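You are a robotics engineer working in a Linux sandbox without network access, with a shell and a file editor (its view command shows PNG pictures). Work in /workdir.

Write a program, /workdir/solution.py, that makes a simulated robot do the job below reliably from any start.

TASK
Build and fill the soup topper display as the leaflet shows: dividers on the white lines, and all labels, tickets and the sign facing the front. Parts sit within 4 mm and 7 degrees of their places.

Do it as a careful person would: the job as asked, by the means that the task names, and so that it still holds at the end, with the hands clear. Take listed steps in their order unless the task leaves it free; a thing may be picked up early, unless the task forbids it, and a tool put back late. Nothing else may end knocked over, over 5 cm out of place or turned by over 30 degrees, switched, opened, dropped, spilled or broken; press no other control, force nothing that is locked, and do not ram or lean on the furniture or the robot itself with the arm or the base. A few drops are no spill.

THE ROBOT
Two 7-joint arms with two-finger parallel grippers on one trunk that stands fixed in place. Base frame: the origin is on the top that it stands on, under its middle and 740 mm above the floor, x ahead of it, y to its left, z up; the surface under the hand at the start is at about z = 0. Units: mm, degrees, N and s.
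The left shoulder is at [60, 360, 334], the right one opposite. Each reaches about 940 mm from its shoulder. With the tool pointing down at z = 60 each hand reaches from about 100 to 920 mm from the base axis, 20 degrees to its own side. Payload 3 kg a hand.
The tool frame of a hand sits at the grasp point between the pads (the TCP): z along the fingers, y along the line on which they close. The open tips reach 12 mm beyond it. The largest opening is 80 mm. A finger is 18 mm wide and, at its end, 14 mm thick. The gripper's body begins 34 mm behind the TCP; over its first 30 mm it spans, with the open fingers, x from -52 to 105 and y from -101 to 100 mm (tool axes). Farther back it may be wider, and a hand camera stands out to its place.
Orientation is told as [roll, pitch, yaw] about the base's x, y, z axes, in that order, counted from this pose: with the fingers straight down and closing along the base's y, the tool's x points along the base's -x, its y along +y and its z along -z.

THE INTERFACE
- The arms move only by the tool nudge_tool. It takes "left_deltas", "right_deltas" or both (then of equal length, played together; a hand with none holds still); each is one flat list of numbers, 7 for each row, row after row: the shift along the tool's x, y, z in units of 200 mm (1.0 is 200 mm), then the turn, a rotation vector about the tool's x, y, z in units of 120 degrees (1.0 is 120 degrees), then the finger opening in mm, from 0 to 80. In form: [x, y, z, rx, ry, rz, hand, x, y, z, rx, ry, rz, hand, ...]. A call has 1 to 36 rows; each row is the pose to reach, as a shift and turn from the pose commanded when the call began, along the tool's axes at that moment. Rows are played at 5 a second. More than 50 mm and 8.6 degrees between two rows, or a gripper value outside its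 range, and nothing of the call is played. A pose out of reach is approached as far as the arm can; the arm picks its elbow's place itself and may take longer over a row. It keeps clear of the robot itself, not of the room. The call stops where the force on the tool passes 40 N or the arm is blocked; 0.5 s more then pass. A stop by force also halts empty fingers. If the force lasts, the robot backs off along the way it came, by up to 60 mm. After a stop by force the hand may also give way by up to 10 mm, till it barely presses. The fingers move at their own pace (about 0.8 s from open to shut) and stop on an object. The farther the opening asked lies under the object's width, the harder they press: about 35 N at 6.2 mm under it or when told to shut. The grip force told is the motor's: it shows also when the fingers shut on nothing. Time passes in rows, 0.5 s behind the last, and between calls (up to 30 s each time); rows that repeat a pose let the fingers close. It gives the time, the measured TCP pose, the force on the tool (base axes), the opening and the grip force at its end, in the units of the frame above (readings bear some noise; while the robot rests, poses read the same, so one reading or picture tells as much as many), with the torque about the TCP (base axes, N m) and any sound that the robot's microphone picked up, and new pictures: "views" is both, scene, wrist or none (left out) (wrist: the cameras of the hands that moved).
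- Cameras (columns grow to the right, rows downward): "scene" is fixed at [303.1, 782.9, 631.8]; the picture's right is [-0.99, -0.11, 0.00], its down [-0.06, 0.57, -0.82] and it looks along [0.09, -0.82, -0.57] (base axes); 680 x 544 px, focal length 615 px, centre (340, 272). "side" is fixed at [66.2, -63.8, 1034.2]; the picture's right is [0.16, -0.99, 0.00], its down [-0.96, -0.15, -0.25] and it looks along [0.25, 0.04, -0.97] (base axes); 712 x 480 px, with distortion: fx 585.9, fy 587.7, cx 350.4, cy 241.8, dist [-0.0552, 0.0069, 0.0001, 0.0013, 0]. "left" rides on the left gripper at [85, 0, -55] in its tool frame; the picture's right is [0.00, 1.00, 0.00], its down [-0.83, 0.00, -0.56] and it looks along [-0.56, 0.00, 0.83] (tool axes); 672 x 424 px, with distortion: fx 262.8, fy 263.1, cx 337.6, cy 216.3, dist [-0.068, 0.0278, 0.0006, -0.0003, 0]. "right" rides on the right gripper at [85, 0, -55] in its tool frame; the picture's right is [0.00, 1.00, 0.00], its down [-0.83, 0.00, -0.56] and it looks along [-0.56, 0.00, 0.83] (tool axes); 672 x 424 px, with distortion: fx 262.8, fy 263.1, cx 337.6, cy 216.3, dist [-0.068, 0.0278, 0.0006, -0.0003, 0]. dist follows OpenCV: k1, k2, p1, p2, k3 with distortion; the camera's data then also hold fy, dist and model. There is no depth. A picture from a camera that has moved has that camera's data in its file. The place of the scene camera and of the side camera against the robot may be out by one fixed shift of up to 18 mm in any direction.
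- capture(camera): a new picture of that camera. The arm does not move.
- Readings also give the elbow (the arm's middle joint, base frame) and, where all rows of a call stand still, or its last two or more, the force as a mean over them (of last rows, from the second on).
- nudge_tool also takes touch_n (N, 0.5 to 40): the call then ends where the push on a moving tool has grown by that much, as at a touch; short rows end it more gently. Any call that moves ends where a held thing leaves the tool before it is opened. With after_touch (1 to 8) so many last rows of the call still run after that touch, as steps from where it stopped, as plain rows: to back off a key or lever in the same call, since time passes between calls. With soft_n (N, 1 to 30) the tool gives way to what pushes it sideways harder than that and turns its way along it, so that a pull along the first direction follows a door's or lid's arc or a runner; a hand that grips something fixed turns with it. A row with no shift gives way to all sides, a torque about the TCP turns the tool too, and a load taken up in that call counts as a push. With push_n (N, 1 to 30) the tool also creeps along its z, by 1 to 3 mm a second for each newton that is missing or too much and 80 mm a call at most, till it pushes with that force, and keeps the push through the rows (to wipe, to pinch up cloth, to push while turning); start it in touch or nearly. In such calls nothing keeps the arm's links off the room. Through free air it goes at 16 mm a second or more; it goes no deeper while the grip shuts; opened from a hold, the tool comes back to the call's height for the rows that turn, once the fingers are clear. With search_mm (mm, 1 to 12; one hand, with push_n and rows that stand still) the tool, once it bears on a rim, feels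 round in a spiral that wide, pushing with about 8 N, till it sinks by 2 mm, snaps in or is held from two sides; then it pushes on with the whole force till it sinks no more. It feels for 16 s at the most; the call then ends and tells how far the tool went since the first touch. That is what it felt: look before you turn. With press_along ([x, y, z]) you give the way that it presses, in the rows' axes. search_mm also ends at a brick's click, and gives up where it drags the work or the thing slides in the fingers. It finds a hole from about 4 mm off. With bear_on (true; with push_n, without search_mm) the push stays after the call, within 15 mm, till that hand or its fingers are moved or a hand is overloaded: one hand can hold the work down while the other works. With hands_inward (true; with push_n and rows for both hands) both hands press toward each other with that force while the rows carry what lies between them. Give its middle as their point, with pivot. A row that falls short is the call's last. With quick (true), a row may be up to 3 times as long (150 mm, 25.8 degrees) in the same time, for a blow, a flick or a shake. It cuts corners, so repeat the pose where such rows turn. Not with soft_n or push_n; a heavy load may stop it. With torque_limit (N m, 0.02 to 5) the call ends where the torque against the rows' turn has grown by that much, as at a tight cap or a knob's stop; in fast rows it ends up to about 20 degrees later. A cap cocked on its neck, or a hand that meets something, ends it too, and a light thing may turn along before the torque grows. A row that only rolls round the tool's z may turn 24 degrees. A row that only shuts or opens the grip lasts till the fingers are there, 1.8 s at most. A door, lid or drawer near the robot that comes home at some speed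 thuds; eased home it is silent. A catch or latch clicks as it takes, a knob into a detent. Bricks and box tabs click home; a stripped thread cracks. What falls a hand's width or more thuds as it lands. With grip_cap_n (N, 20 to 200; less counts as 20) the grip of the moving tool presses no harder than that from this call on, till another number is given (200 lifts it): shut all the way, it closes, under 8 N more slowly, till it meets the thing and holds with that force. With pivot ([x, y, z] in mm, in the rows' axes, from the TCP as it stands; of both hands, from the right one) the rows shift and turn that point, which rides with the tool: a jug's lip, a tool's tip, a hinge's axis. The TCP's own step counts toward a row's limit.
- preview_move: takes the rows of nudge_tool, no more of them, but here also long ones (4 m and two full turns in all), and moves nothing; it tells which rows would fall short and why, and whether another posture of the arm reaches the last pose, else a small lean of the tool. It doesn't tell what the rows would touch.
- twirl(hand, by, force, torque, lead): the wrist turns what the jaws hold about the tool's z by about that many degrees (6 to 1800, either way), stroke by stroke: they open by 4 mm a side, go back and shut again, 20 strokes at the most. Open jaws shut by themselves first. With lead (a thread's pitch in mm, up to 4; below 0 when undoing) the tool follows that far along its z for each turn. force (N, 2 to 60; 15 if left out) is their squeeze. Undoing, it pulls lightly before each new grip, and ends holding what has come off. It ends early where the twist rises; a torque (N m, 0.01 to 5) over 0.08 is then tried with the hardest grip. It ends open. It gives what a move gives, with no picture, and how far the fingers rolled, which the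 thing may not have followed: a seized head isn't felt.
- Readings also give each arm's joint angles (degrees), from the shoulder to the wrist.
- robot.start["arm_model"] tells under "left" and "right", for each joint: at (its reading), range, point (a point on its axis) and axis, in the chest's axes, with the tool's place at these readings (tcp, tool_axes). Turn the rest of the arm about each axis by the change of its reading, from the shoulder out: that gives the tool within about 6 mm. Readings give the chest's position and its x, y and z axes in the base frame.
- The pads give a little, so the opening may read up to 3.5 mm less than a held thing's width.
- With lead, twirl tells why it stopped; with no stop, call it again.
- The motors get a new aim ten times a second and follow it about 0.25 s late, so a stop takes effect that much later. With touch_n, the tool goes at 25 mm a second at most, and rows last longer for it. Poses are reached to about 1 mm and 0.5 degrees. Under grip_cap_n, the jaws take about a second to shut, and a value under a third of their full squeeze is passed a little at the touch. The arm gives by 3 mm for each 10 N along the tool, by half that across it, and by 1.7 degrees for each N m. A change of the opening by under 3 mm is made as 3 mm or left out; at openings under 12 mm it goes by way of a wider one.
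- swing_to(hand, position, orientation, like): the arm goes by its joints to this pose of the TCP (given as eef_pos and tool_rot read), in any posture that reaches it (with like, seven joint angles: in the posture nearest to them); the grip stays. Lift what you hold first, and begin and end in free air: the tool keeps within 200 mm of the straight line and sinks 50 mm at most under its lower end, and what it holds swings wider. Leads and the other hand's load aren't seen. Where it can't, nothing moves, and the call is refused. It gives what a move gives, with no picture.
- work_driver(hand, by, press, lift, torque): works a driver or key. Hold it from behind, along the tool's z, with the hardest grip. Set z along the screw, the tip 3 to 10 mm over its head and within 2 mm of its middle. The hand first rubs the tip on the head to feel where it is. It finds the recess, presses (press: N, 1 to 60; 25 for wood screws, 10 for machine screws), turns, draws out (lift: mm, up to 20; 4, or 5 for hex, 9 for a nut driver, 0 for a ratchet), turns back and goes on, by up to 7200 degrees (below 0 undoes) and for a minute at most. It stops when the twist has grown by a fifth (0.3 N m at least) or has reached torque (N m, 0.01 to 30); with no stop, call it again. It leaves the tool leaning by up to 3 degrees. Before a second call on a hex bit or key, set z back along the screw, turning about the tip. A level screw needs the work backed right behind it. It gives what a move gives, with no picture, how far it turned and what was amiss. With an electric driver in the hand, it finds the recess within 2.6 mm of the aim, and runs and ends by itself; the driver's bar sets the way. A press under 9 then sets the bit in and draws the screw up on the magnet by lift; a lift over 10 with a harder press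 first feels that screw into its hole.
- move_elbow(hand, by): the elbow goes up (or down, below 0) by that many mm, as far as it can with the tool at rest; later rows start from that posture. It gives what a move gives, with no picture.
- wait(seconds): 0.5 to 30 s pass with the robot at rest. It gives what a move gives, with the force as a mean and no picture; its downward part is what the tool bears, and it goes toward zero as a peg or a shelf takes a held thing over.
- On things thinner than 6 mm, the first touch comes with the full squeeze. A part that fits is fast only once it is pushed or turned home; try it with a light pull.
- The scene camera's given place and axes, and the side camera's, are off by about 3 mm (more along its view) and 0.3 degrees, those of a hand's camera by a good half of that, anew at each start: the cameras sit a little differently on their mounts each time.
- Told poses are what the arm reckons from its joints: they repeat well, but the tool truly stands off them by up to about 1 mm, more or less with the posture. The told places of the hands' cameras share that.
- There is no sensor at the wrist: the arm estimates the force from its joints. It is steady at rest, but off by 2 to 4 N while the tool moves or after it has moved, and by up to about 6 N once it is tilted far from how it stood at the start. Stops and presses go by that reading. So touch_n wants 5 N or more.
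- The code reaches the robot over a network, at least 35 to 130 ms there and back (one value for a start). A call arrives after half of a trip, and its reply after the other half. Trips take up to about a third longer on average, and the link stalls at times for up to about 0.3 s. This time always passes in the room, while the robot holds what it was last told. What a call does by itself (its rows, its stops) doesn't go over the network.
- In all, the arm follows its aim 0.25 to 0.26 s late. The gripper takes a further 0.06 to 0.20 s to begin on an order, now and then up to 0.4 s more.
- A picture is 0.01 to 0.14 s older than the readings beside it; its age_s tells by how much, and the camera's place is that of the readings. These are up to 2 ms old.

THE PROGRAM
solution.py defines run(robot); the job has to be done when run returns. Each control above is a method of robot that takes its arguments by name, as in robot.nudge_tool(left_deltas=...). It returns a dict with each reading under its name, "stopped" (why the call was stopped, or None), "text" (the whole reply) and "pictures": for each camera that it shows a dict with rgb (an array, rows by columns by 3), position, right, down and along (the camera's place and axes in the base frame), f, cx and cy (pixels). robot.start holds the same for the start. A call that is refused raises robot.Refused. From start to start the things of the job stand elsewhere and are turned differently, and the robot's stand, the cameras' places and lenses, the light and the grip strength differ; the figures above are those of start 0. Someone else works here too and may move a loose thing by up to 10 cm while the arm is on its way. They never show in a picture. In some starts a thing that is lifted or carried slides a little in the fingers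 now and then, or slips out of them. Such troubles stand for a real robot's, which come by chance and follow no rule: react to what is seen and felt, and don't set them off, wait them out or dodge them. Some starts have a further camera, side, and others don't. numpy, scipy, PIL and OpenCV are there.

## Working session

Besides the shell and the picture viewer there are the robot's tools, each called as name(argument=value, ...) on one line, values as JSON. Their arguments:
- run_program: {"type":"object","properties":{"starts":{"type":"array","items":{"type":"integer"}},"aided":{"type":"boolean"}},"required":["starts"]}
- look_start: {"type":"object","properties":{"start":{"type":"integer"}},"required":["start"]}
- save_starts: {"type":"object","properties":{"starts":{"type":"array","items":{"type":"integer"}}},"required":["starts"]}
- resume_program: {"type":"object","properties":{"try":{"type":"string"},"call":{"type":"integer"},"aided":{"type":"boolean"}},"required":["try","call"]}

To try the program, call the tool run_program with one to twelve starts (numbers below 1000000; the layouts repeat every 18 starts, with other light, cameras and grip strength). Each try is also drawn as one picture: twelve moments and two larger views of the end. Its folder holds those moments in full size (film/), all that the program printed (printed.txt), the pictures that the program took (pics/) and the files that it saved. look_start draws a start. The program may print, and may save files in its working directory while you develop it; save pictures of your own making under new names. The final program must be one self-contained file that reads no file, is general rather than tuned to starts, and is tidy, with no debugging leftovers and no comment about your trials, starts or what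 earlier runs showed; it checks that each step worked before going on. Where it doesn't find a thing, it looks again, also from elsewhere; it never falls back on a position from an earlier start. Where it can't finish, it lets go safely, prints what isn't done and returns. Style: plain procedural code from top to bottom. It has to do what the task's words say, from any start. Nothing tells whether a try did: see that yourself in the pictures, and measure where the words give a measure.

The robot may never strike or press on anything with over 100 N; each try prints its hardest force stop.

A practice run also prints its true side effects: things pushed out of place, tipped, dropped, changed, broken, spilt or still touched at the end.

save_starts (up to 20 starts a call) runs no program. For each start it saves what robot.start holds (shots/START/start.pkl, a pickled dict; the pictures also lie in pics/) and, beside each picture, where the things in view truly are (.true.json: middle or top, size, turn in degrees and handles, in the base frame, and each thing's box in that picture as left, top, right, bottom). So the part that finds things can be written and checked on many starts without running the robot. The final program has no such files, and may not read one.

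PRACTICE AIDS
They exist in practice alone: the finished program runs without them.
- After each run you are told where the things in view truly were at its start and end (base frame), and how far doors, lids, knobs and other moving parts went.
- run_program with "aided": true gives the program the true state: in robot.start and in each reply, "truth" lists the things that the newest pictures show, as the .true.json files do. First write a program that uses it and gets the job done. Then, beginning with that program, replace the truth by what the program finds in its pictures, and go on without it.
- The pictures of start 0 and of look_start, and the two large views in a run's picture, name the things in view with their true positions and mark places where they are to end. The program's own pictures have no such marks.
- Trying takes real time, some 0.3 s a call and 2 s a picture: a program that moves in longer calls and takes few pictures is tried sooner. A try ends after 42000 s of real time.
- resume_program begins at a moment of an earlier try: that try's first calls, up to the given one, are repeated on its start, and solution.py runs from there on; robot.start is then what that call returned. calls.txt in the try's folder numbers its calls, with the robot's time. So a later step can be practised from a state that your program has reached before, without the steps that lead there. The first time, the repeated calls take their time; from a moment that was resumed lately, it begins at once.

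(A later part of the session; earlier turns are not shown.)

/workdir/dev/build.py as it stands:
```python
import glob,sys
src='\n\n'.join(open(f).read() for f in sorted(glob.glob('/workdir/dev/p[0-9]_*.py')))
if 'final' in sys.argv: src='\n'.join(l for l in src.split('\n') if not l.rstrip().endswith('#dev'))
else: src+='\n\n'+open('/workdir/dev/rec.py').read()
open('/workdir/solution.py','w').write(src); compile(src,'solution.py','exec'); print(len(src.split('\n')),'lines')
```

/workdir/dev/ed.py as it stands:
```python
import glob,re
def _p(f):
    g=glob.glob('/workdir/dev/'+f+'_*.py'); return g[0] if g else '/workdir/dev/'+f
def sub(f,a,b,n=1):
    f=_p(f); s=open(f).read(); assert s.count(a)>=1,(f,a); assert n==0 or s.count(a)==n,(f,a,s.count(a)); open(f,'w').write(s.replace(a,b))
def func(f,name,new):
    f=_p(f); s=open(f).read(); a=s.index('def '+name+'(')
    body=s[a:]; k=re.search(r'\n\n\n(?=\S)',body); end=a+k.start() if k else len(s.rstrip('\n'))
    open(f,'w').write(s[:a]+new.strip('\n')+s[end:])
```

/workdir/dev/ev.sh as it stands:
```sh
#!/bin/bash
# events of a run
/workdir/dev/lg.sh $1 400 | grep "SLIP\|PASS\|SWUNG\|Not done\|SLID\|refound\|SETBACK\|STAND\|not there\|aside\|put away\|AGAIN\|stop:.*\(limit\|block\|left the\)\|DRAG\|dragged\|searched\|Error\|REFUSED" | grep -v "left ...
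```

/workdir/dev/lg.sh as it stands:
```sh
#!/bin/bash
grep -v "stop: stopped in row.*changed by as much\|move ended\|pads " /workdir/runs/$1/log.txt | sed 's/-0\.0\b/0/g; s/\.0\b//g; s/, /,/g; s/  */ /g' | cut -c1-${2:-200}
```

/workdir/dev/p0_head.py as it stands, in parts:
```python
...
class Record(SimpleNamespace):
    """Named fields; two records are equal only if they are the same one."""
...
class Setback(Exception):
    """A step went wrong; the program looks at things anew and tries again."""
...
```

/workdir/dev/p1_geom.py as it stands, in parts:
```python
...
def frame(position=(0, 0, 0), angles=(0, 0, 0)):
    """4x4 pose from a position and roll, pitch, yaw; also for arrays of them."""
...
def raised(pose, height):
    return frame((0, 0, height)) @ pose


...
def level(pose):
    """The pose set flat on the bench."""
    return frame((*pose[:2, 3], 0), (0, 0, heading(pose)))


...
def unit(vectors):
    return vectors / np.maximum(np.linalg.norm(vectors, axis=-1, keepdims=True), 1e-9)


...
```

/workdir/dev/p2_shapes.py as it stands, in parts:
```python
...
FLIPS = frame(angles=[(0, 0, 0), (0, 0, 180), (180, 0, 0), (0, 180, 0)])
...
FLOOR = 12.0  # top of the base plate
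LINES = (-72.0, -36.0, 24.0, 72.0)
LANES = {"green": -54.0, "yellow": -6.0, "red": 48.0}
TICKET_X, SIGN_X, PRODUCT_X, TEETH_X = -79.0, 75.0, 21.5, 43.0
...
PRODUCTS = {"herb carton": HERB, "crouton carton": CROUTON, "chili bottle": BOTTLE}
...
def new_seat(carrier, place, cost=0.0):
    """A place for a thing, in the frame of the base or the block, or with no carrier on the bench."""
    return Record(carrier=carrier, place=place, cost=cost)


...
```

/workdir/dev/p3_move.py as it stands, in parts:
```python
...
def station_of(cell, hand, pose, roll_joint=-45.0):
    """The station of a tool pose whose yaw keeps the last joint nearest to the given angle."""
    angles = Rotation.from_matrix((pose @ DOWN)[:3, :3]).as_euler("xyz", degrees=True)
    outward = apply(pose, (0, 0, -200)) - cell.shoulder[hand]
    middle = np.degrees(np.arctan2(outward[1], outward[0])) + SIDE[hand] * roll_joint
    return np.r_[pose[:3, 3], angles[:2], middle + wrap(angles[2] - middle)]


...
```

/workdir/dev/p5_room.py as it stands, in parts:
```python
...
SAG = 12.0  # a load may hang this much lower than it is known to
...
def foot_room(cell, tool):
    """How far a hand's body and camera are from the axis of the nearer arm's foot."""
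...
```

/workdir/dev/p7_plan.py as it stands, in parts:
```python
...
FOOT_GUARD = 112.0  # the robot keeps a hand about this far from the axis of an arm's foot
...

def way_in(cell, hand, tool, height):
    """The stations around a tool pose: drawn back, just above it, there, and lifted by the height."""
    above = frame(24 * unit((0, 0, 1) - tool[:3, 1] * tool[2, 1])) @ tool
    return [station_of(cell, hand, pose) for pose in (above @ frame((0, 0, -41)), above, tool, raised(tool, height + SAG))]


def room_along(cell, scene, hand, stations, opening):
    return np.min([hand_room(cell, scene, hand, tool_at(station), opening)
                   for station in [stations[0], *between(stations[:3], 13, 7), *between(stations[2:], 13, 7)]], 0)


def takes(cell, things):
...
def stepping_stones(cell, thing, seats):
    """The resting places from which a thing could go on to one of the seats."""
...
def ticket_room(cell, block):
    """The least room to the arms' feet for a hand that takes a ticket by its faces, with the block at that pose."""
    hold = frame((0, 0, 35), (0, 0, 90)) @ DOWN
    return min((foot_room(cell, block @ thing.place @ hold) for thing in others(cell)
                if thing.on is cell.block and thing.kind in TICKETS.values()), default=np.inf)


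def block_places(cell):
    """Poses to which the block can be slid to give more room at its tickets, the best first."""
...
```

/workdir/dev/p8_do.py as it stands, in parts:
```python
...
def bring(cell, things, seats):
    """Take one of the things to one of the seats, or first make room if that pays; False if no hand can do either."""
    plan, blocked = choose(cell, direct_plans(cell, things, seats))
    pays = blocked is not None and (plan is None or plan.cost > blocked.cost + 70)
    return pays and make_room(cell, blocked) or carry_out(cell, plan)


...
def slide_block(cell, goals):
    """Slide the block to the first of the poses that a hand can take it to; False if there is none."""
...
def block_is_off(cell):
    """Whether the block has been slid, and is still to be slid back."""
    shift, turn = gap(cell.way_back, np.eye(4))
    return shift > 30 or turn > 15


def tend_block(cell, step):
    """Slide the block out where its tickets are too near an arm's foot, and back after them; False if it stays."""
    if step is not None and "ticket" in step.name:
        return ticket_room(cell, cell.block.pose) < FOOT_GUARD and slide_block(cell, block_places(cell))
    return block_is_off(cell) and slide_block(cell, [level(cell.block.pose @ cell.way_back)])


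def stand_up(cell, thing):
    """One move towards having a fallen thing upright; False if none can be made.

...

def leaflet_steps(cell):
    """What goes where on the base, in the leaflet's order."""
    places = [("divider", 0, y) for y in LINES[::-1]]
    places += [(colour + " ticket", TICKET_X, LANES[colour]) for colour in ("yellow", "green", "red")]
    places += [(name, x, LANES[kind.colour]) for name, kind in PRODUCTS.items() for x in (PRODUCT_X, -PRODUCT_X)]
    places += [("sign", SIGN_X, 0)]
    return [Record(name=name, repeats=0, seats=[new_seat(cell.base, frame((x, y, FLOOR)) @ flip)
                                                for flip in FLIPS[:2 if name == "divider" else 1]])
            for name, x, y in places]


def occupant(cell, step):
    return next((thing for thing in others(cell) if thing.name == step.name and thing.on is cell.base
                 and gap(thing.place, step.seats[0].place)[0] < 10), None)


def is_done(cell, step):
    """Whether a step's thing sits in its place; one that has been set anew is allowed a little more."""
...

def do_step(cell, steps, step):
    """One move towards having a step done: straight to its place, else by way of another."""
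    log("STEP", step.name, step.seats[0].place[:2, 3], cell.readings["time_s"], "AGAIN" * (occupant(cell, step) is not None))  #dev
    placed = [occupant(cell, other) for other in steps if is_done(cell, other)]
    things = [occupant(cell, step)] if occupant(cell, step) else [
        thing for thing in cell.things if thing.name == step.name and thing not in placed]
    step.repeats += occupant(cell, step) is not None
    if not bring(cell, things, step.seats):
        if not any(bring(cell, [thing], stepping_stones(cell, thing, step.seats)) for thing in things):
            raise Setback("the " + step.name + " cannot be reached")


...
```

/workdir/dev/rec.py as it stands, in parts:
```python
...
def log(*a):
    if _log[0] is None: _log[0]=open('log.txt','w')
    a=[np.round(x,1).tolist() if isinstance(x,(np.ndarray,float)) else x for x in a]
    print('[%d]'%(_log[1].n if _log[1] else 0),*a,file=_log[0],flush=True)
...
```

```bash
cd /workdir/dev && cat > e14.py <<'E'
from ed import *
func('p7','way_in','''
def way_in(cell, hand, tool, height):
    """The stations around a tool pose: drawn back, just above it, there, and lifted by the height.

    A hand is drawn back along its fingers, but near an arm's foot straight up."""
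    above = frame(24 * unit((0, 0, 1) - tool[:3, 1] * tool[2, 1])) @ tool
    back = above @ frame((0, 0, -41))
    if foot_room(cell, back) < FOOT_GUARD + 15:
        back = max(back, raised(above, 41), key=lambda pose: foot_room(cell, pose))
    return [station_of(cell, hand, pose) for pose in (back, above, tool, raised(tool, height + SAG))]
''')
func('p8','tend_block','''
def tend_block(cell, step):
    """Slide the block out where its tickets are too near an arm's foot, and back after them; False if it stays."""
    if step is not None and step.group == "tickets":
        return ticket_room(cell, cell.block.pose) < FOOT_GUARD and slide_block(cell, block_places(cell))
    if step is not None and step.group == "dividers":
        return False
    return block_is_off(cell) and slide_block(cell, [level(cell.block.pose @ cell.way_back)])
''')
func('p8','leaflet_steps','''
def leaflet_steps(cell):
    """What goes where on the base, in the leaflet's order; within a group the order is free."""
    places = [("dividers", "divider", 0, y) for y in LINES[::-1]]
    places += [("tickets", colour + " ticket", TICKET_X, LANES[colour]) for colour in ("yellow", "green", "red")]
    places += [(name, name, x, LANES[kind.colour]) for name, kind in PRODUCTS.items() for x in (PRODUCT_X, -PRODUCT_X)]
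    places += [("sign", "sign", SIGN_X, 0)]
    return [Record(group=group, name=name, repeats=0,
                   seats=[new_seat(cell.base, frame((x, y, FLOOR)) @ flip) for flip in FLIPS[:1 + (name == "divider")]])
            for group, name, x, y in places]
''')
func('p8','do_step','''
def things_for(cell, steps, step):
    """The things that could fill a step's place: the one that sits there badly, else all that are not placed."""
    placed = [occupant(cell, other) for other in steps if is_done(cell, other)]
    if occupant(cell, step) is not None:
        return [occupant(cell, step)]
    return [thing for thing in cell.things if thing.name == step.name and thing not in placed]


def advance(cell, steps, group):
    """One move towards a group of steps: a thing straight to its place or by way of another, else the block out."""
    due = [(step, things_for(cell, steps, step)) for step in steps if step.group == group and not is_done(cell, step)]
    for step, things in due:
        log("STEP", step.name, step.seats[0].place[:2, 3], cell.readings["time_s"], "AGAIN" * (occupant(cell, step) is not None))  #dev
        step.repeats += occupant(cell, step) is not None
        if bring(cell, things, step.seats):
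            return
        if any(bring(cell, [thing], stepping_stones(cell, thing, step.seats)) for thing in things):
            return
    if not slide_block(cell, block_places(cell)):
        raise Setback("the " + due[0][0].name + " cannot be reached")
''')
sub('p8','do_step(cell, steps, step)','advance(cell, steps, step.group)')
E
python3 e14.py; cat dall.sh; ./dall.sh 2>&1 | cut -c1-260
```

```text
#!/bin/bash
cd /workdir/dev; export OMP_NUM_THREADS=1
python3 dry.py 0 1 2 3 4 5 6 7 8 > /tmp/da.txt 2>&1 & python3 dry.py 9 10 11 12 13 14 15 16 17 > /tmp/db.txt 2>&1; wait
cat /tmp/da.txt /tmp/db.txt | grep -v "no truth" | sed 's/there is no clear way for the/noway/g; s#/0\b##g' | cut -c1-300
0 Rdiv Rdiv Rdiv Ldiv Ryel Rgre Rred Rher Rher Lcro Lcro Lchi Rchi Rsig 7s
1 Rdiv/10 Rdiv Rdiv Ldiv/10 SLIDEl[20, 0] Ryel Rgre/10 Rred Rher Rcro>aside Rher/10 Rcro Rcro Rchi Rchi/10 Rsig 9s
2 Rdiv Rdiv Rcro>aside Rdiv Rdiv SLIDEr[20, -15] Ryel Rgre Rred Rher Lher Lcro Lcro Rchi Rchi/20 Lsig 9s
3 Rdiv/10 Rdiv Rdiv Rdiv SLIDEr[90, 0]/11 Lcro>aside Ryel Rgre Rred SLIDEr[-89, 0]/11 Rher Rher/30 Rcro Rcro Rchi Rchi Rsig 8s
4 Rdiv/10 Rdiv Rdiv Rdiv SLIDEr[60, 0]/11 Ryel/-10 Rgre Rchi>aside Rred SLIDEr[-60, 0]/11 Rher Rher Rcro Lcro Lchi Lchi/10 Lsig 10s
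5 Rdiv Rdiv Rdiv Rdiv Ryel Rgre/20 Rred Lher Lchi>aside Lher Lcro Rcro/10 Rchi Lchi/10 Lsig 8s
6 Rdiv Rdiv Rdiv/10 Rdiv/10 Ryel Rgre Rred Rher Rchi>aside Lher/20 Rcro Lcro/10 Rchi Rchi/20 Rsig 13s
7 Rdiv Rdiv Rdiv Rdiv Ryel Rcro>aside Rgre/10 Rred Rher Lher Lcro Lcro Lchi Lchi/20 Lsig 8s
8 Rdiv/20 Rdiv Rdiv Rdiv SLIDEr[40, 0] Ryel Rgre/10 Rred SLIDEr[-40, 0] Rher Rher Rcro Lcro Lchi Lchi Lsig 8s
9 Rdiv Rdiv Rdiv Ldiv/10 Ryel Rgre Rred Rher Rher Rcro Rcro Rchi Lchi Lsig 6s
10 Rdiv Rdiv Rdiv Rdiv SLIDEr[20, -14]/12 Ryel Rgre/10 Rred Rher Rher/20 Rcro Rcro/20 Rchi Lchi/10 Lsig 8s
11 Rdiv Rdiv Rdiv Rcro>aside Rdiv SLIDEr[30, -30]/11 Ryel/10 Rgre/10 Rred SLIDEr[-29, 30]/11 Rher Lher Lcro Rcro Rchi Rchi/10 Rsig 9s
12 Rdiv/10 Rdiv Rdiv Rdiv Ryel Rgre Rred Rher Rher Rcro Lcro Rchi Rchi/10 Rsig 8s
13 Rdiv Rdiv Rdiv Rdiv SLIDEr[40, -30]/11 Ryel/10 Rgre/10 Rred SLIDEr[-40, 30]/11 Lher Lher Lcro Rcro Lchi Lchi/10 Lsig 7s
14 Rdiv/10 Rdiv Rdiv Rdiv SLIDEr[109, 0] Ryel/-10 Rgre Rred SLIDEr[-109, 0] Rher Rchi>aside Lher Lcro Rcro Rchi Lchi Lsig 11s
   (out of reach left [202 -96 182] (14, [124, 6, -48, 137, -8, 44, 119]) )
15 Rdiv/10 Rdiv Rdiv Rdiv/10 SLIDEr[100, 15]/11 Ryel/10 Lcro>aside Rgre/10 Rred SLIDEr[-100, -15]/11 Rher Lher Lcro Lcro SETBACK(noway left hand) SETBACK(noway left hand) SETBACK(noway left hand) SETBACK(noway left hand) Lchi Lchi Rsig 23s
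16 Rdiv Rdiv Rdiv Rdiv Ryel Rgre/10 Rred Lher Lher Lcro Rcro Rchi Lchi Lsig 6s
17 Rdiv/10 Rdiv Rdiv Rdiv SLIDEr[60, -30] Rchi>aside Ryel Rgre/10 Rred SLIDEr[-59, 30] Rher Lher Lcro Rcro/20 Rchi Rchi/10 Rsig 8s
```

```bash
cd /workdir && python3 dev/build.py
```

```text
2519 lines
```

run_program(starts=[32,34,25,47,33], aided=true)

```text
start 32: the program ran to its end; ended at 894 s after 585 calls; force stops 0; side effects: none; picture: runs/026_start32/film.png
truly, at the start (base frame, mm): lane divider middle [297.0, 364.0, 29.0], turned -109.0 degrees; lane divider middle [284.0, 325.0, 29.0], turned -109.0 degrees; lane divider middle [270.0, 285.0, 29.0], turned -109.0 degrees; lane divider middle [257.0, 245.0, 29.0], turned -109.0 degrees; header sign middle [372.0, 272.0, 83.0], turned -109.0 degrees; herb salt carton middle [279.0, -108.0, 31.0], turned 36.0 degrees; herb salt carton middle [317.0, -211.0, 31.0], turned -108.0 degrees; green price ticket middle [184.0, 336.0, 30.0], turned -109.0 degrees; crouton carton middle [417.0, -246.0, 46.0], turned 167.0 degrees; crouton carton middle [405.0, -369.0, 46.0], turned -119.0 degrees; yellow price ticket middle [204.0, 396.0, 30.0], turned -109.0 degrees; chili oil bottle middle [359.0, -138.0, 53.0], turned 32.0 degrees; chili oil bottle middle [218.0, -217.0, 53.0], turned -35.0 degrees; red price ticket middle [164.0, 276.0, 30.0], turned -109.0 degrees; leaflet middle [619.0, 91.0, 133.0], turned -87.0 degrees; display base middle [368.0, 58.0, 20.0], turned -90.0 degrees
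truly, at the end (base frame, mm): lane divider middle [367.0, -14.0, 31.0], turned -90.0 degrees; lane divider middle [367.0, 22.0, 31.0], turned -90.0 degrees; lane divider middle [367.0, 82.0, 31.0], turned -90.0 degrees; lane divider middle [367.0, 130.0, 31.0], turned 90.0 degrees; header sign middle [444.0, 58.0, 85.0], turned -90.0 degrees; herb salt carton middle [389.0, 4.0, 43.0], turned -90.0 degrees; herb salt carton middle [346.0, 4.0, 43.0], turned -90.0 degrees; green price ticket middle [288.0, 4.0, 32.0], turned -89.0 degrees; crouton carton middle [389.0, 51.0, 58.0], turned -90.0 degrees; crouton carton middle [346.0, 53.0, 58.0], turned -90.0 degrees; yellow price ticket middle [289.0, 53.0, 32.0], turned -90.0 degrees; chili oil bottle middle [389.0, 106.0, 65.0], turned -90.0 degrees; chili oil bottle middle [346.0, 105.0, 65.0], turned -90.0 degrees; red price ticket middle [289.0, 106.0, 32.0], turned -90.0 degrees

start 34: the program ran to its end; ended at 965 s after 645 calls; force stops 2, the hardest at 40 N; side effects: none; picture: runs/026_start34/film.png
truly, at the start (base frame, mm): lane divider middle [371.0, 312.0, 29.0], turned -80.0 degrees; lane divider middle [379.0, 271.0, 29.0], turned -80.0 degrees; lane divider middle [386.0, 230.0, 29.0], turned -80.0 degrees; lane divider middle [393.0, 188.0, 29.0], turned -80.0 degrees; header sign middle [481.0, 268.0, 83.0], turned -80.0 degrees; herb salt carton middle [529.0, -196.0, 31.0], turned -57.0 degrees; herb salt carton middle [205.0, -214.0, 31.0], turned 159.0 degrees; green price ticket middle [286.0, 233.0, 30.0], turned -80.0 degrees; crouton carton middle [510.0, -402.0, 46.0], turned 176.0 degrees; crouton carton middle [250.0, -98.0, 46.0], turned 12.0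 degrees; yellow price ticket middle [275.0, 296.0, 30.0], turned -80.0 degrees; chili oil bottle middle [455.0, -258.0, 53.0], turned 129.0 degrees; chili oil bottle middle [221.0, -314.0, 53.0], turned 120.0 degrees; red price ticket middle [297.0, 171.0, 30.0], turned -80.0 degrees; leaflet middle [675.0, 13.0, 133.0], turned -93.0 degrees; display base middle [418.0, -42.0, 20.0], turned -90.0 degrees
truly, at the end (base frame, mm): lane divider middle [417.0, -115.0, 31.0], turned -90.0 degrees; lane divider middle [417.0, -79.0, 31.0], turned -90.0 degrees; lane divider middle [417.0, -19.0, 31.0], turned -90.0 degrees; lane divider middle [418.0, 30.0, 31.0], turned -90.0 degrees; header sign middle [491.0, -42.0, 85.0], turned -90.0 degrees; herb salt carton middle [395.0, -97.0, 43.0], turned -90.0 degrees; herb salt carton middle [439.0, -97.0, 43.0], turned -90.0 degrees; green price ticket middle [338.0, -96.0, 32.0], turned -90.0 degrees; crouton carton middle [395.0, -49.0, 58.0], turned -90.0 degrees; crouton carton middle [439.0, -49.0, 58.0], turned -90.0 degrees; yellow price ticket middle [338.0, -48.0, 32.0], turned -90.0 degrees; chili oil bottle middle [438.0, 5.0, 65.0], turned -89.0 degrees; chili oil bottle middle [394.0, 5.0, 65.0], turned -90.0 degrees; red price ticket middle [338.0, 6.0, 32.0], turned -90.0 degrees; drying board middle [298.0, 750.0, 20.0], turned -90.0 degrees

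start 25: the program ran to its end; ended at 646 s after 455 calls; force stops 0; side effects: none; picture: runs/026_start25/film.png
truly, at the start (base frame, mm): lane divider middle [414.0, 301.0, 29.0], turned -103.0 degrees; lane divider middle [404.0, 260.0, 29.0], turned -103.0 degrees; lane divider middle [395.0, 219.0, 29.0], turned -103.0 degrees; lane divider middle [386.0, 178.0, 29.0], turned -103.0 degrees; header sign middle [497.0, 217.0, 83.0], turned -103.0 degrees; herb salt carton middle [544.0, -177.0, 31.0], turned -97.0 degrees; herb salt carton middle [213.0, -276.0, 31.0], turned 73.0 degrees; green price ticket middle [304.0, 261.0, 30.0], turned -103.0 degrees; crouton carton middle [246.0, -68.0, 46.0], turned -108.0 degrees; crouton carton middle [313.0, -281.0, 46.0], turned 171.0 degrees; yellow price ticket middle [318.0, 323.0, 30.0], turned -103.0 degrees; chili oil bottle middle [460.0, -260.0, 53.0], turned 49.0 degrees; chili oil bottle middle [314.0, -168.0, 53.0], turned -114.0 degrees; red price ticket middle [290.0, 200.0, 30.0], turned -103.0 degrees; leaflet middle [667.0, 87.0, 133.0], turned -88.0 degrees; parts block middle [400.0, 239.0, 18.0], turned -103.0 degrees
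truly, at the end (base frame, mm): lane divider middle [417.0, -64.0, 31.0], turned -90.0 degrees; lane divider middle [417.0, -28.0, 31.0], turned -90.0 degrees; lane divider middle [418.0, 32.0, 31.0], turned -90.0 degrees; lane divider middle [417.0, 80.0, 31.0], turned -90.0 degrees; header sign middle [493.0, 8.0, 85.0], turned -90.0 degrees; herb salt carton middle [439.0, -45.0, 43.0], turned -90.0 degrees; herb salt carton middle [396.0, -45.0, 43.0], turned -90.0 degrees; green price ticket middle [339.0, -46.0, 32.0], turned -90.0 degrees; crouton carton middle [396.0, 1.0, 58.0], turned -90.0 degrees; crouton carton middle [439.0, 2.0, 58.0], turned -90.0 degrees; yellow price ticket middle [339.0, 2.0, 32.0], turned -90.0 degrees; chili oil bottle middle [396.0, 57.0, 65.0], turned -90.0 degrees; chili oil bottle middle [438.0, 55.0, 65.0], turned -91.0 degrees; red price ticket middle [339.0, 56.0, 32.0], turned -90.0 degrees

start 47: the program ran to its end; ended at 723 s after 517 calls; force stops 1, the hardest at 42 N; side effects: none; picture: runs/026_start47/film.png
truly, at the start (base frame, mm): lane divider middle [301.0, 313.0, 29.0], turned -83.0 degrees; lane divider middle [307.0, 271.0, 29.0], turned -83.0 degrees; lane divider middle [312.0, 230.0, 29.0], turned -83.0 degrees; lane divider middle [317.0, 188.0, 29.0], turned -83.0 degrees; header sign middle [409.0, 263.0, 83.0], turned -83.0 degrees; herb salt carton middle [229.0, 1.0, 31.0], turned 130.0 degrees; herb salt carton middle [112.0, -232.0, 31.0], turned 145.0 degrees; green price ticket middle [212.0, 238.0, 30.0], turned -83.0 degrees; crouton carton middle [387.0, -224.0, 46.0], turned 106.0 degrees; crouton carton middle [295.0, -196.0, 46.0], turned -70.0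 degrees; yellow price ticket middle [204.0, 300.0, 30.0], turned -83.0 degrees; chili oil bottle middle [434.0, -460.0, 53.0], turned -167.0 degrees; chili oil bottle middle [159.0, -41.0, 53.0], turned -42.0 degrees; red price ticket middle [220.0, 175.0, 30.0], turned -83.0 degrees; leaflet middle [617.0, -30.0, 133.0], turned -89.0 degrees; display base middle [368.0, -42.0, 20.0], turned -90.0 degrees
truly, at the end (base frame, mm): lane divider middle [368.0, -114.0, 31.0], turned -90.0 degrees; lane divider middle [368.0, -78.0, 31.0], turned -90.0 degrees; lane divider middle [368.0, -18.0, 31.0], turned -90.0 degrees; lane divider middle [368.0, 30.0, 31.0], turned -90.0 degrees; header sign middle [443.0, -42.0, 85.0], turned -90.0 degrees; herb salt carton middle [389.0, -95.0, 43.0], turned -90.0 degrees; herb salt carton middle [347.0, -96.0, 43.0], turned -90.0 degrees; green price ticket middle [289.0, -96.0, 32.0], turned -90.0 degrees; crouton carton middle [348.0, -48.0, 58.0], turned -90.0 degrees; crouton carton middle [390.0, -48.0, 58.0], turned -90.0 degrees; yellow price ticket middle [289.0, -47.0, 32.0], turned -90.0 degrees; chili oil bottle middle [391.0, 7.0, 65.0], turned -89.0 degrees; chili oil bottle middle [346.0, 7.0, 65.0], turned -90.0 degrees; red price ticket middle [289.0, 6.0, 32.0], turned -90.0 degrees

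start 33: the program ran to its end; ended at 878 s after 691 calls; force stops 0; side effects: none; picture: runs/026_start33/film.png
truly, at the start (base frame, mm): lane divider middle [185.0, 230.0, 29.0], turned -88.0 degrees; lane divider middle [186.0, 188.0, 29.0], turned -88.0 degrees; lane divider middle [188.0, 146.0, 29.0], turned -88.0 degrees; lane divider middle [189.0, 104.0, 29.0], turned -88.0 degrees; header sign middle [287.0, 171.0, 83.0], turned -88.0 degrees; herb salt carton middle [402.0, -366.0, 31.0], turned -86.0 degrees; herb salt carton middle [223.0, -401.0, 31.0], turned 121.0 degrees; green price ticket middle [89.0, 164.0, 30.0], turned -88.0 degrees; crouton carton middle [79.0, -106.0, 46.0], turned -136.0 degrees; crouton carton middle [81.0, -238.0, 46.0], turned -12.0 degrees; yellow price ticket middle [87.0, 227.0, 30.0], turned -88.0 degrees; chili oil bottle middle [186.0, -252.0, 53.0], turned 149.0 degrees; chili oil bottle middle [346.0, -243.0, 53.0], turned -119.0 degrees; red price ticket middle [91.0, 101.0, 30.0], turned -88.0 degrees; leaflet middle [510.0, 25.0, 133.0], turned -97.0 degrees; display base middle [268.0, -42.0, 20.0], turned -90.0 degrees
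truly, at the end (base frame, mm): lane divider middle [268.0, -114.0, 31.0], turned -90.0 degrees; lane divider middle [268.0, -78.0, 31.0], turned -90.0 degrees; lane divider middle [269.0, -18.0, 31.0], turned -90.0 degrees; lane divider middle [268.0, 30.0, 31.0], turned -90.0 degrees; header sign middle [343.0, -42.0, 85.0], turned -90.0 degrees; herb salt carton middle [289.0, -96.0, 43.0], turned -90.0 degrees; herb salt carton middle [247.0, -97.0, 43.0], turned -90.0 degrees; green price ticket middle [189.0, -97.0, 32.0], turned -90.0 degrees; crouton carton middle [290.0, -49.0, 58.0], turned -90.0 degrees; crouton carton middle [246.0, -47.0, 58.0], turned -90.0 degrees; yellow price ticket middle [188.0, -48.0, 32.0], turned -90.0 degrees; chili oil bottle middle [247.0, 8.0, 65.0], turned -90.0 degrees; chili oil bottle middle [290.0, 5.0, 65.0], turned -90.0 degrees; red price ticket middle [189.0, 6.0, 32.0], turned -90.0 degrees
```

```bash
cd /workdir/dev && cat p[0-9]_*.py > old/v026.py; for s in 32 34 25 47 33; do echo "== $s"; ./ev.sh 026_start$s | head -24; done
```

```text
== 32
[108] stop 5 (right hand): the held thing left the tool; the commanded pose is now the measured one
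[108] SLIP divider [297.8,365.1,39.8] 0
[126] refound divider [303.3,363.7,29.4] up [0,0,1] block ERR [-0.7,0.7,0.4] 0.2 tilt 0.1/0
[155] SLIDE right [257.5,245.8,25,0,0,-18.1] [380.4,243.1,25,0,0,-6.1]
[245] SLIDE right [378.8,244.7,25,0,0,-5.9] [256.5,248.1,25,0,0,-18]
[286] aside: chili bottle [217.9,-218,0]
[290] stop 5 (left hand): the arm was blocked (arm near the other arm); the commanded pose is now the measured one
[290] SETBACK the left hand was stopped on its way
[290] REFUSED swing_to it found no way there; nothing moved
[291] aside: chili bottle [217.9,-218,0]
[291] REFUSED swing_to it found no way there; nothing moved
[321] aside: chili bottle [358.3,-138,0]
[334] stop 20 (right hand): the held thing left the tool; the commanded pose is now the measured one
[334] SLIP chili bottle [580,-235.6,24.2] 0
[337] SWUNG right [20,8,-7,129,1,42,52] [6,-10,4,133,0,56,9]
[351] refound chili bottle [556.6,-223.8,52.8] up [0,0,1] None ERR [-0.4,1.2,-0.2] -2.8 tilt 0.1/0
[445] stop 6 (right hand): the held thing left the tool; the commanded pose is now the measured one
[445] SLIP chili bottle [539.6,-188.2,124.4] 0
[460] refound chili bottle [483.8,-212.9,21.1] up [1,-0.3,0] None ERR [-0.2,0.1,1.1] 90.3 tilt 90/90
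[460] STAND UP chili bottle
[471] SETBACK there is no clear way for the right hand
[473] put away chili bottle [505,-236,0] 43.6
[473] put away chili bottle [580,-236,0] 46.5
[473] put away chili bottle [430,-211,0] 47.8
== 34
[54] stop 5 (right hand): the held thing left the tool; the commanded pose is now the measured one
[54] SLIP divider [396.5,150,70.6] 0
[70] refound divider [426.4,161.1,10.6] up [0.1,-1,0.2] None ERR [-0.6,0.1,-0.4] 15.9 tilt 76.1/105
[70] STAND UP divider
[106] refound divider [653.9,413.6,4.4] up [0,-1,0] None ERR [-0.1,-0.4,2.4] -0.3 tilt 89.8/90
[113] STAND UP divider
[126] SETBACK the fingers missed the divider
[129] SWUNG left [24,12,-27,125,8,43,-162] [17,7,4,111,0,61,22]
[160] refound divider [685.9,503.4,4.2] up [0,-1,0.1] None ERR [-0.1,-0.6,2.2] -0.4 tilt 85.6/90
[160] STAND UP divider
[177] PASS divider left [436.1,7,218.2,-56.9,0.1,-0.3] [364.8,-7,223.2,33.1,0.3,-0.6]
[187] put away divider [392.8,188.5,9.6] 0
[220] searched: [-2.2,-0.3,0.1] [-6.7,0,11.1]
[297] aside: crouton carton [249.9,-99.5,0]
[340] stop 2 (right hand): at 40 N 
[340] searched: [0.1,-0.3,0.4] [-0.5,-1.1,0.9]
[368] stop 13 (right hand): at 40 N 
[502] stop 4 (right hand): the held thing left the tool; the commanded pose is now the measured one
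[502] SLIP crouton carton [509.9,-402.2,23.7] 42.9
[520] refound crouton carton [511.6,-403.1,45.7] up [0,0,1] None ERR [-0.4,-0.1,-0.3] -0.4 tilt 0.1/0
[563] held chili bottle 1 ERR [-0.4,0,2.7] -2.7 tilt 0.3/0 SLID [-1,4,0]
[565] held chili bottle 2 ERR [-0.3,-0.5,2.7] -2.2 tilt 0.3/0 SLID [-1,4,0]
[596] REFUSED swing_to it found no way there; nothing moved
[626] held sign 1 ERR [0.3,-1,-0.2] 0.1 tilt 0.2/0 SLID [-1,3,2]
== 25
[156] aside: crouton carton [246.5,-66.2,0]
[435] held sign 1 ERR [-0.1,1.6,-0.7] 0 tilt 0.1/0 SLID [0,0,2]
== 47
[27] held divider 1 ERR [0.5,0.2,-0.4] -0.1 tilt 0.2/0 SLID [3,-2,1]
[34] searched: [-1.7,0,1] [-0.4,1.5,2.6]
[98] aside: crouton carton [388.2,-223.5,0]
[156] SLIDE right [312.8,230.2,25,0,0,7.2] [337,201.2,25,0,0,19.2]
[189] stop 2 (right hand): at 42 N 
[189] searched: [0,-0.3,0.7] [-0.8,-0.7,1.6]
[219] searched: [-0.1,-1.7,0.4] [-0.8,0,2.3]
[262] SLIDE right [335,202.1,25,0,0,18.6] [312.5,230.6,25,0,0,7.1]
[335] REFUSED swing_to it found no way there; nothing moved
[496] held sign 1 ERR [0.2,-0.3,-0.3] 0 tilt 0.3/0 SLID [-1,1,3]
== 33
[99] REFUSED swing_to it found no way there; nothing moved
[118] SLIDE right [187.2,147.5,25,0,0,2.2] [291.6,163.2,25,0,0,14.2]
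[193] aside: crouton carton [79.4,-109.1,0]
[205] REFUSED swing_to it found no way there; nothing moved
[241] searched: [-0.4,1.3,0.7] [1.2,0.2,0.7]
[278] SLIDE right [289,166.1,25,0,0,14.3] [185.9,150.2,25,0,0,2.3]
[333] REFUSED swing_to it found no way there; nothing moved
[409] aside: chili bottle [346.1,-244.5,0]
[472] aside: chili bottle [186.1,-253.6,0]
[669] held sign 1 ERR [-0.1,0,-0.9] 0.2 tilt 0.1/0 SLID [-1,0,3]
```

```bash
cd /workdir && ls && ls dev | head -150 | tr '\n' ' ' && wc -l solution.py dev/p?.py && cat dev/build.py && cat dev/lg.sh dev/ev.sh
```

```text
dev
pics
runs
shots
solution.py
start0
view
__pycache__ bases.json bot.pkl build.py calls.py cam.py col.py dall.sh dims.py dims2.py dry.py e1.py e10.py e11.py e12.py e13.py e14.py e2.py e3.py e4.py e5.py e6.py e7.py e8.py e9.py ed.py ev.sh exp_drop.py held.pkl held.py ik.pkl ikdata.py ikfit.py leaf.py lg.sh lib.py load.py lost lost.py m14.pkl mc.py mk.py mont.py off.py old ortho.py p0_head.py p1_geom.py p2_shapes.py p3_move.py p4_see.py p5_room.py p6_find.py p7_plan.py p8_do.py par.sh posture.py prev.pkl rec.py replay.py sol_012.py t1.py t10.py t11.py t12.py t13.py t14.py t15.py t16.py t17.py t18.py t19.py t2.py t20.py t21.py t22.py t23.py t24.py t25.py t26.py t27.py t28.py t29.py t3.py t30.py t31.py t32.py t33.py t34.py t35.py t36.py t37.py t4.py t40.py t41.py t42.py t43.py t44.py t45.py t46.py t47.py t48.py t49.py t5.py t50.py t51.py t52.py t53.py t54.py t55.py t56.py t57.py t58.py t59.py t6.py t60.py t61.py t62.py t7.py t8.py t9.py tile.py x_probe.py x_survey.py   2518 solution.py
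  2518 totalwc: 'dev/p?.py': No such file or directory
```

```bash
cd /workdir && wc -l dev/p?_*.py && cat dev/build.py && cat dev/lg.sh dev/ev.sh && cat dev/exp_drop.py && cat dev/mk.py && ls runs | tail -20
```

```text
    32 dev/p0_head.py
   133 dev/p1_geom.py
   216 dev/p2_shapes.py
   178 dev/p3_move.py
   389 dev/p4_see.py
   252 dev/p5_room.py
   409 dev/p6_find.py
   371 dev/p7_plan.py
   462 dev/p8_do.py
  2442 total
import glob,sys
src='\n\n'.join(open(f).read() for f in sorted(glob.glob('/workdir/dev/p[0-9]_*.py')))
if 'final' in sys.argv: src='\n'.join(l for l in src.split('\n') if not l.rstrip().endswith('#dev'))
else: src+='\n\n'+open('/workdir/dev/rec.py').read()
open('/workdir/solution.py','w').write(src); compile(src,'solution.py','exec'); print(len(src.split('\n')),'lines')
#!/bin/bash
grep -v "stop: stopped in row.*changed by as much\|move ended\|pads " /workdir/runs/$1/log.txt | sed 's/-0\.0\b/0/g; s/\.0\b//g; s/, /,/g; s/  */ /g' | cut -c1-${2:-200}
#!/bin/bash
# events of a run
/workdir/dev/lg.sh $1 400 | grep "SLIP\|PASS\|SWUNG\|Not done\|SLID\|refound\|SETBACK\|STAND\|not there\|aside\|put away\|AGAIN\|stop:.*\(limit\|block\|left the\)\|DRAG\|dragged\|searched\|Error\|REFUSED" | grep -v "left the fingers" | sed 's/stop: stopped in row/stop/; s/(the readings.*//; s/ the force on the tool passed its limit//' | uniq -f1 | cut -c1-${2:-130}
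# experiment: lets go of things in mid-air on purpose, to practise the recovery
P_DROP=0.3; SEED=2
_grasp=grasp; _new_cell=new_cell; _st={}
def grasp(cell,hand,thing,grip,pose):
    ok=_grasp(cell,hand,thing,grip,pose)
    g=_st['rng']; _st['fuse']=g.uniform(15,420) if ok and not hasattr(thing,'dropped') and g.random()<P_DROP else np.inf
    return ok
class _Dropper:
    def __init__(s,r,cell): s._r=r; s._c=cell
    def __getattr__(s,n): return getattr(s._r,n)
    def nudge_tool(s,**kw):
        h='left' if 'left_deltas' in kw else 'right'; t=held_by(s._c,h)
        if t is not None and len(kw)==1 and _st['fuse']<np.inf:
            rows=np.reshape(kw[h+'_deltas'],(-1,7)).copy(); d=np.cumsum(np.linalg.norm(np.diff(np.r_[np.zeros((1,3)),rows[:,:3]*200],axis=0),axis=1))
            if d[-1]>_st['fuse']:
                k=int(np.argmax(d>_st['fuse'])); rows[k:,6]=min(80,t.grip.width+14); rows=rows[:k+3]; kw={h+'_deltas':rows.ravel().tolist()}; t.dropped=1; _st['fuse']=np.inf
            else: _st['fuse']-=d[-1]
        return s._r.nudge_tool(**kw)
def new_cell(robot):
    cell=_new_cell(robot); cell.robot=_Dropper(robot,cell); _st['fuse']=np.inf
    _st['rng']=np.random.default_rng([SEED,int(robot.start['pictures']['left']['rgb'].sum())]); return cell
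import glob,sys
src='\n\n'.join(open(f).read() for f in sorted(glob.glob('/workdir/dev/p[0-9]_*.py')))+'\n\n'+open(sys.argv[1]).read()+'\n\n'+open('/workdir/dev/rec.py').read()
open('/workdir/solution.py','w').write(src); compile(src,'solution.py','exec')
023_start27
023_start28
023_start29
023_start30
023_start31
024_start36
024_start38
024_start39
024_start43
025_start20
025_start21
025_start32
025_start34
025_start35
025_start54
026_start25
026_start32
026_start33
026_start34
026_start47
```

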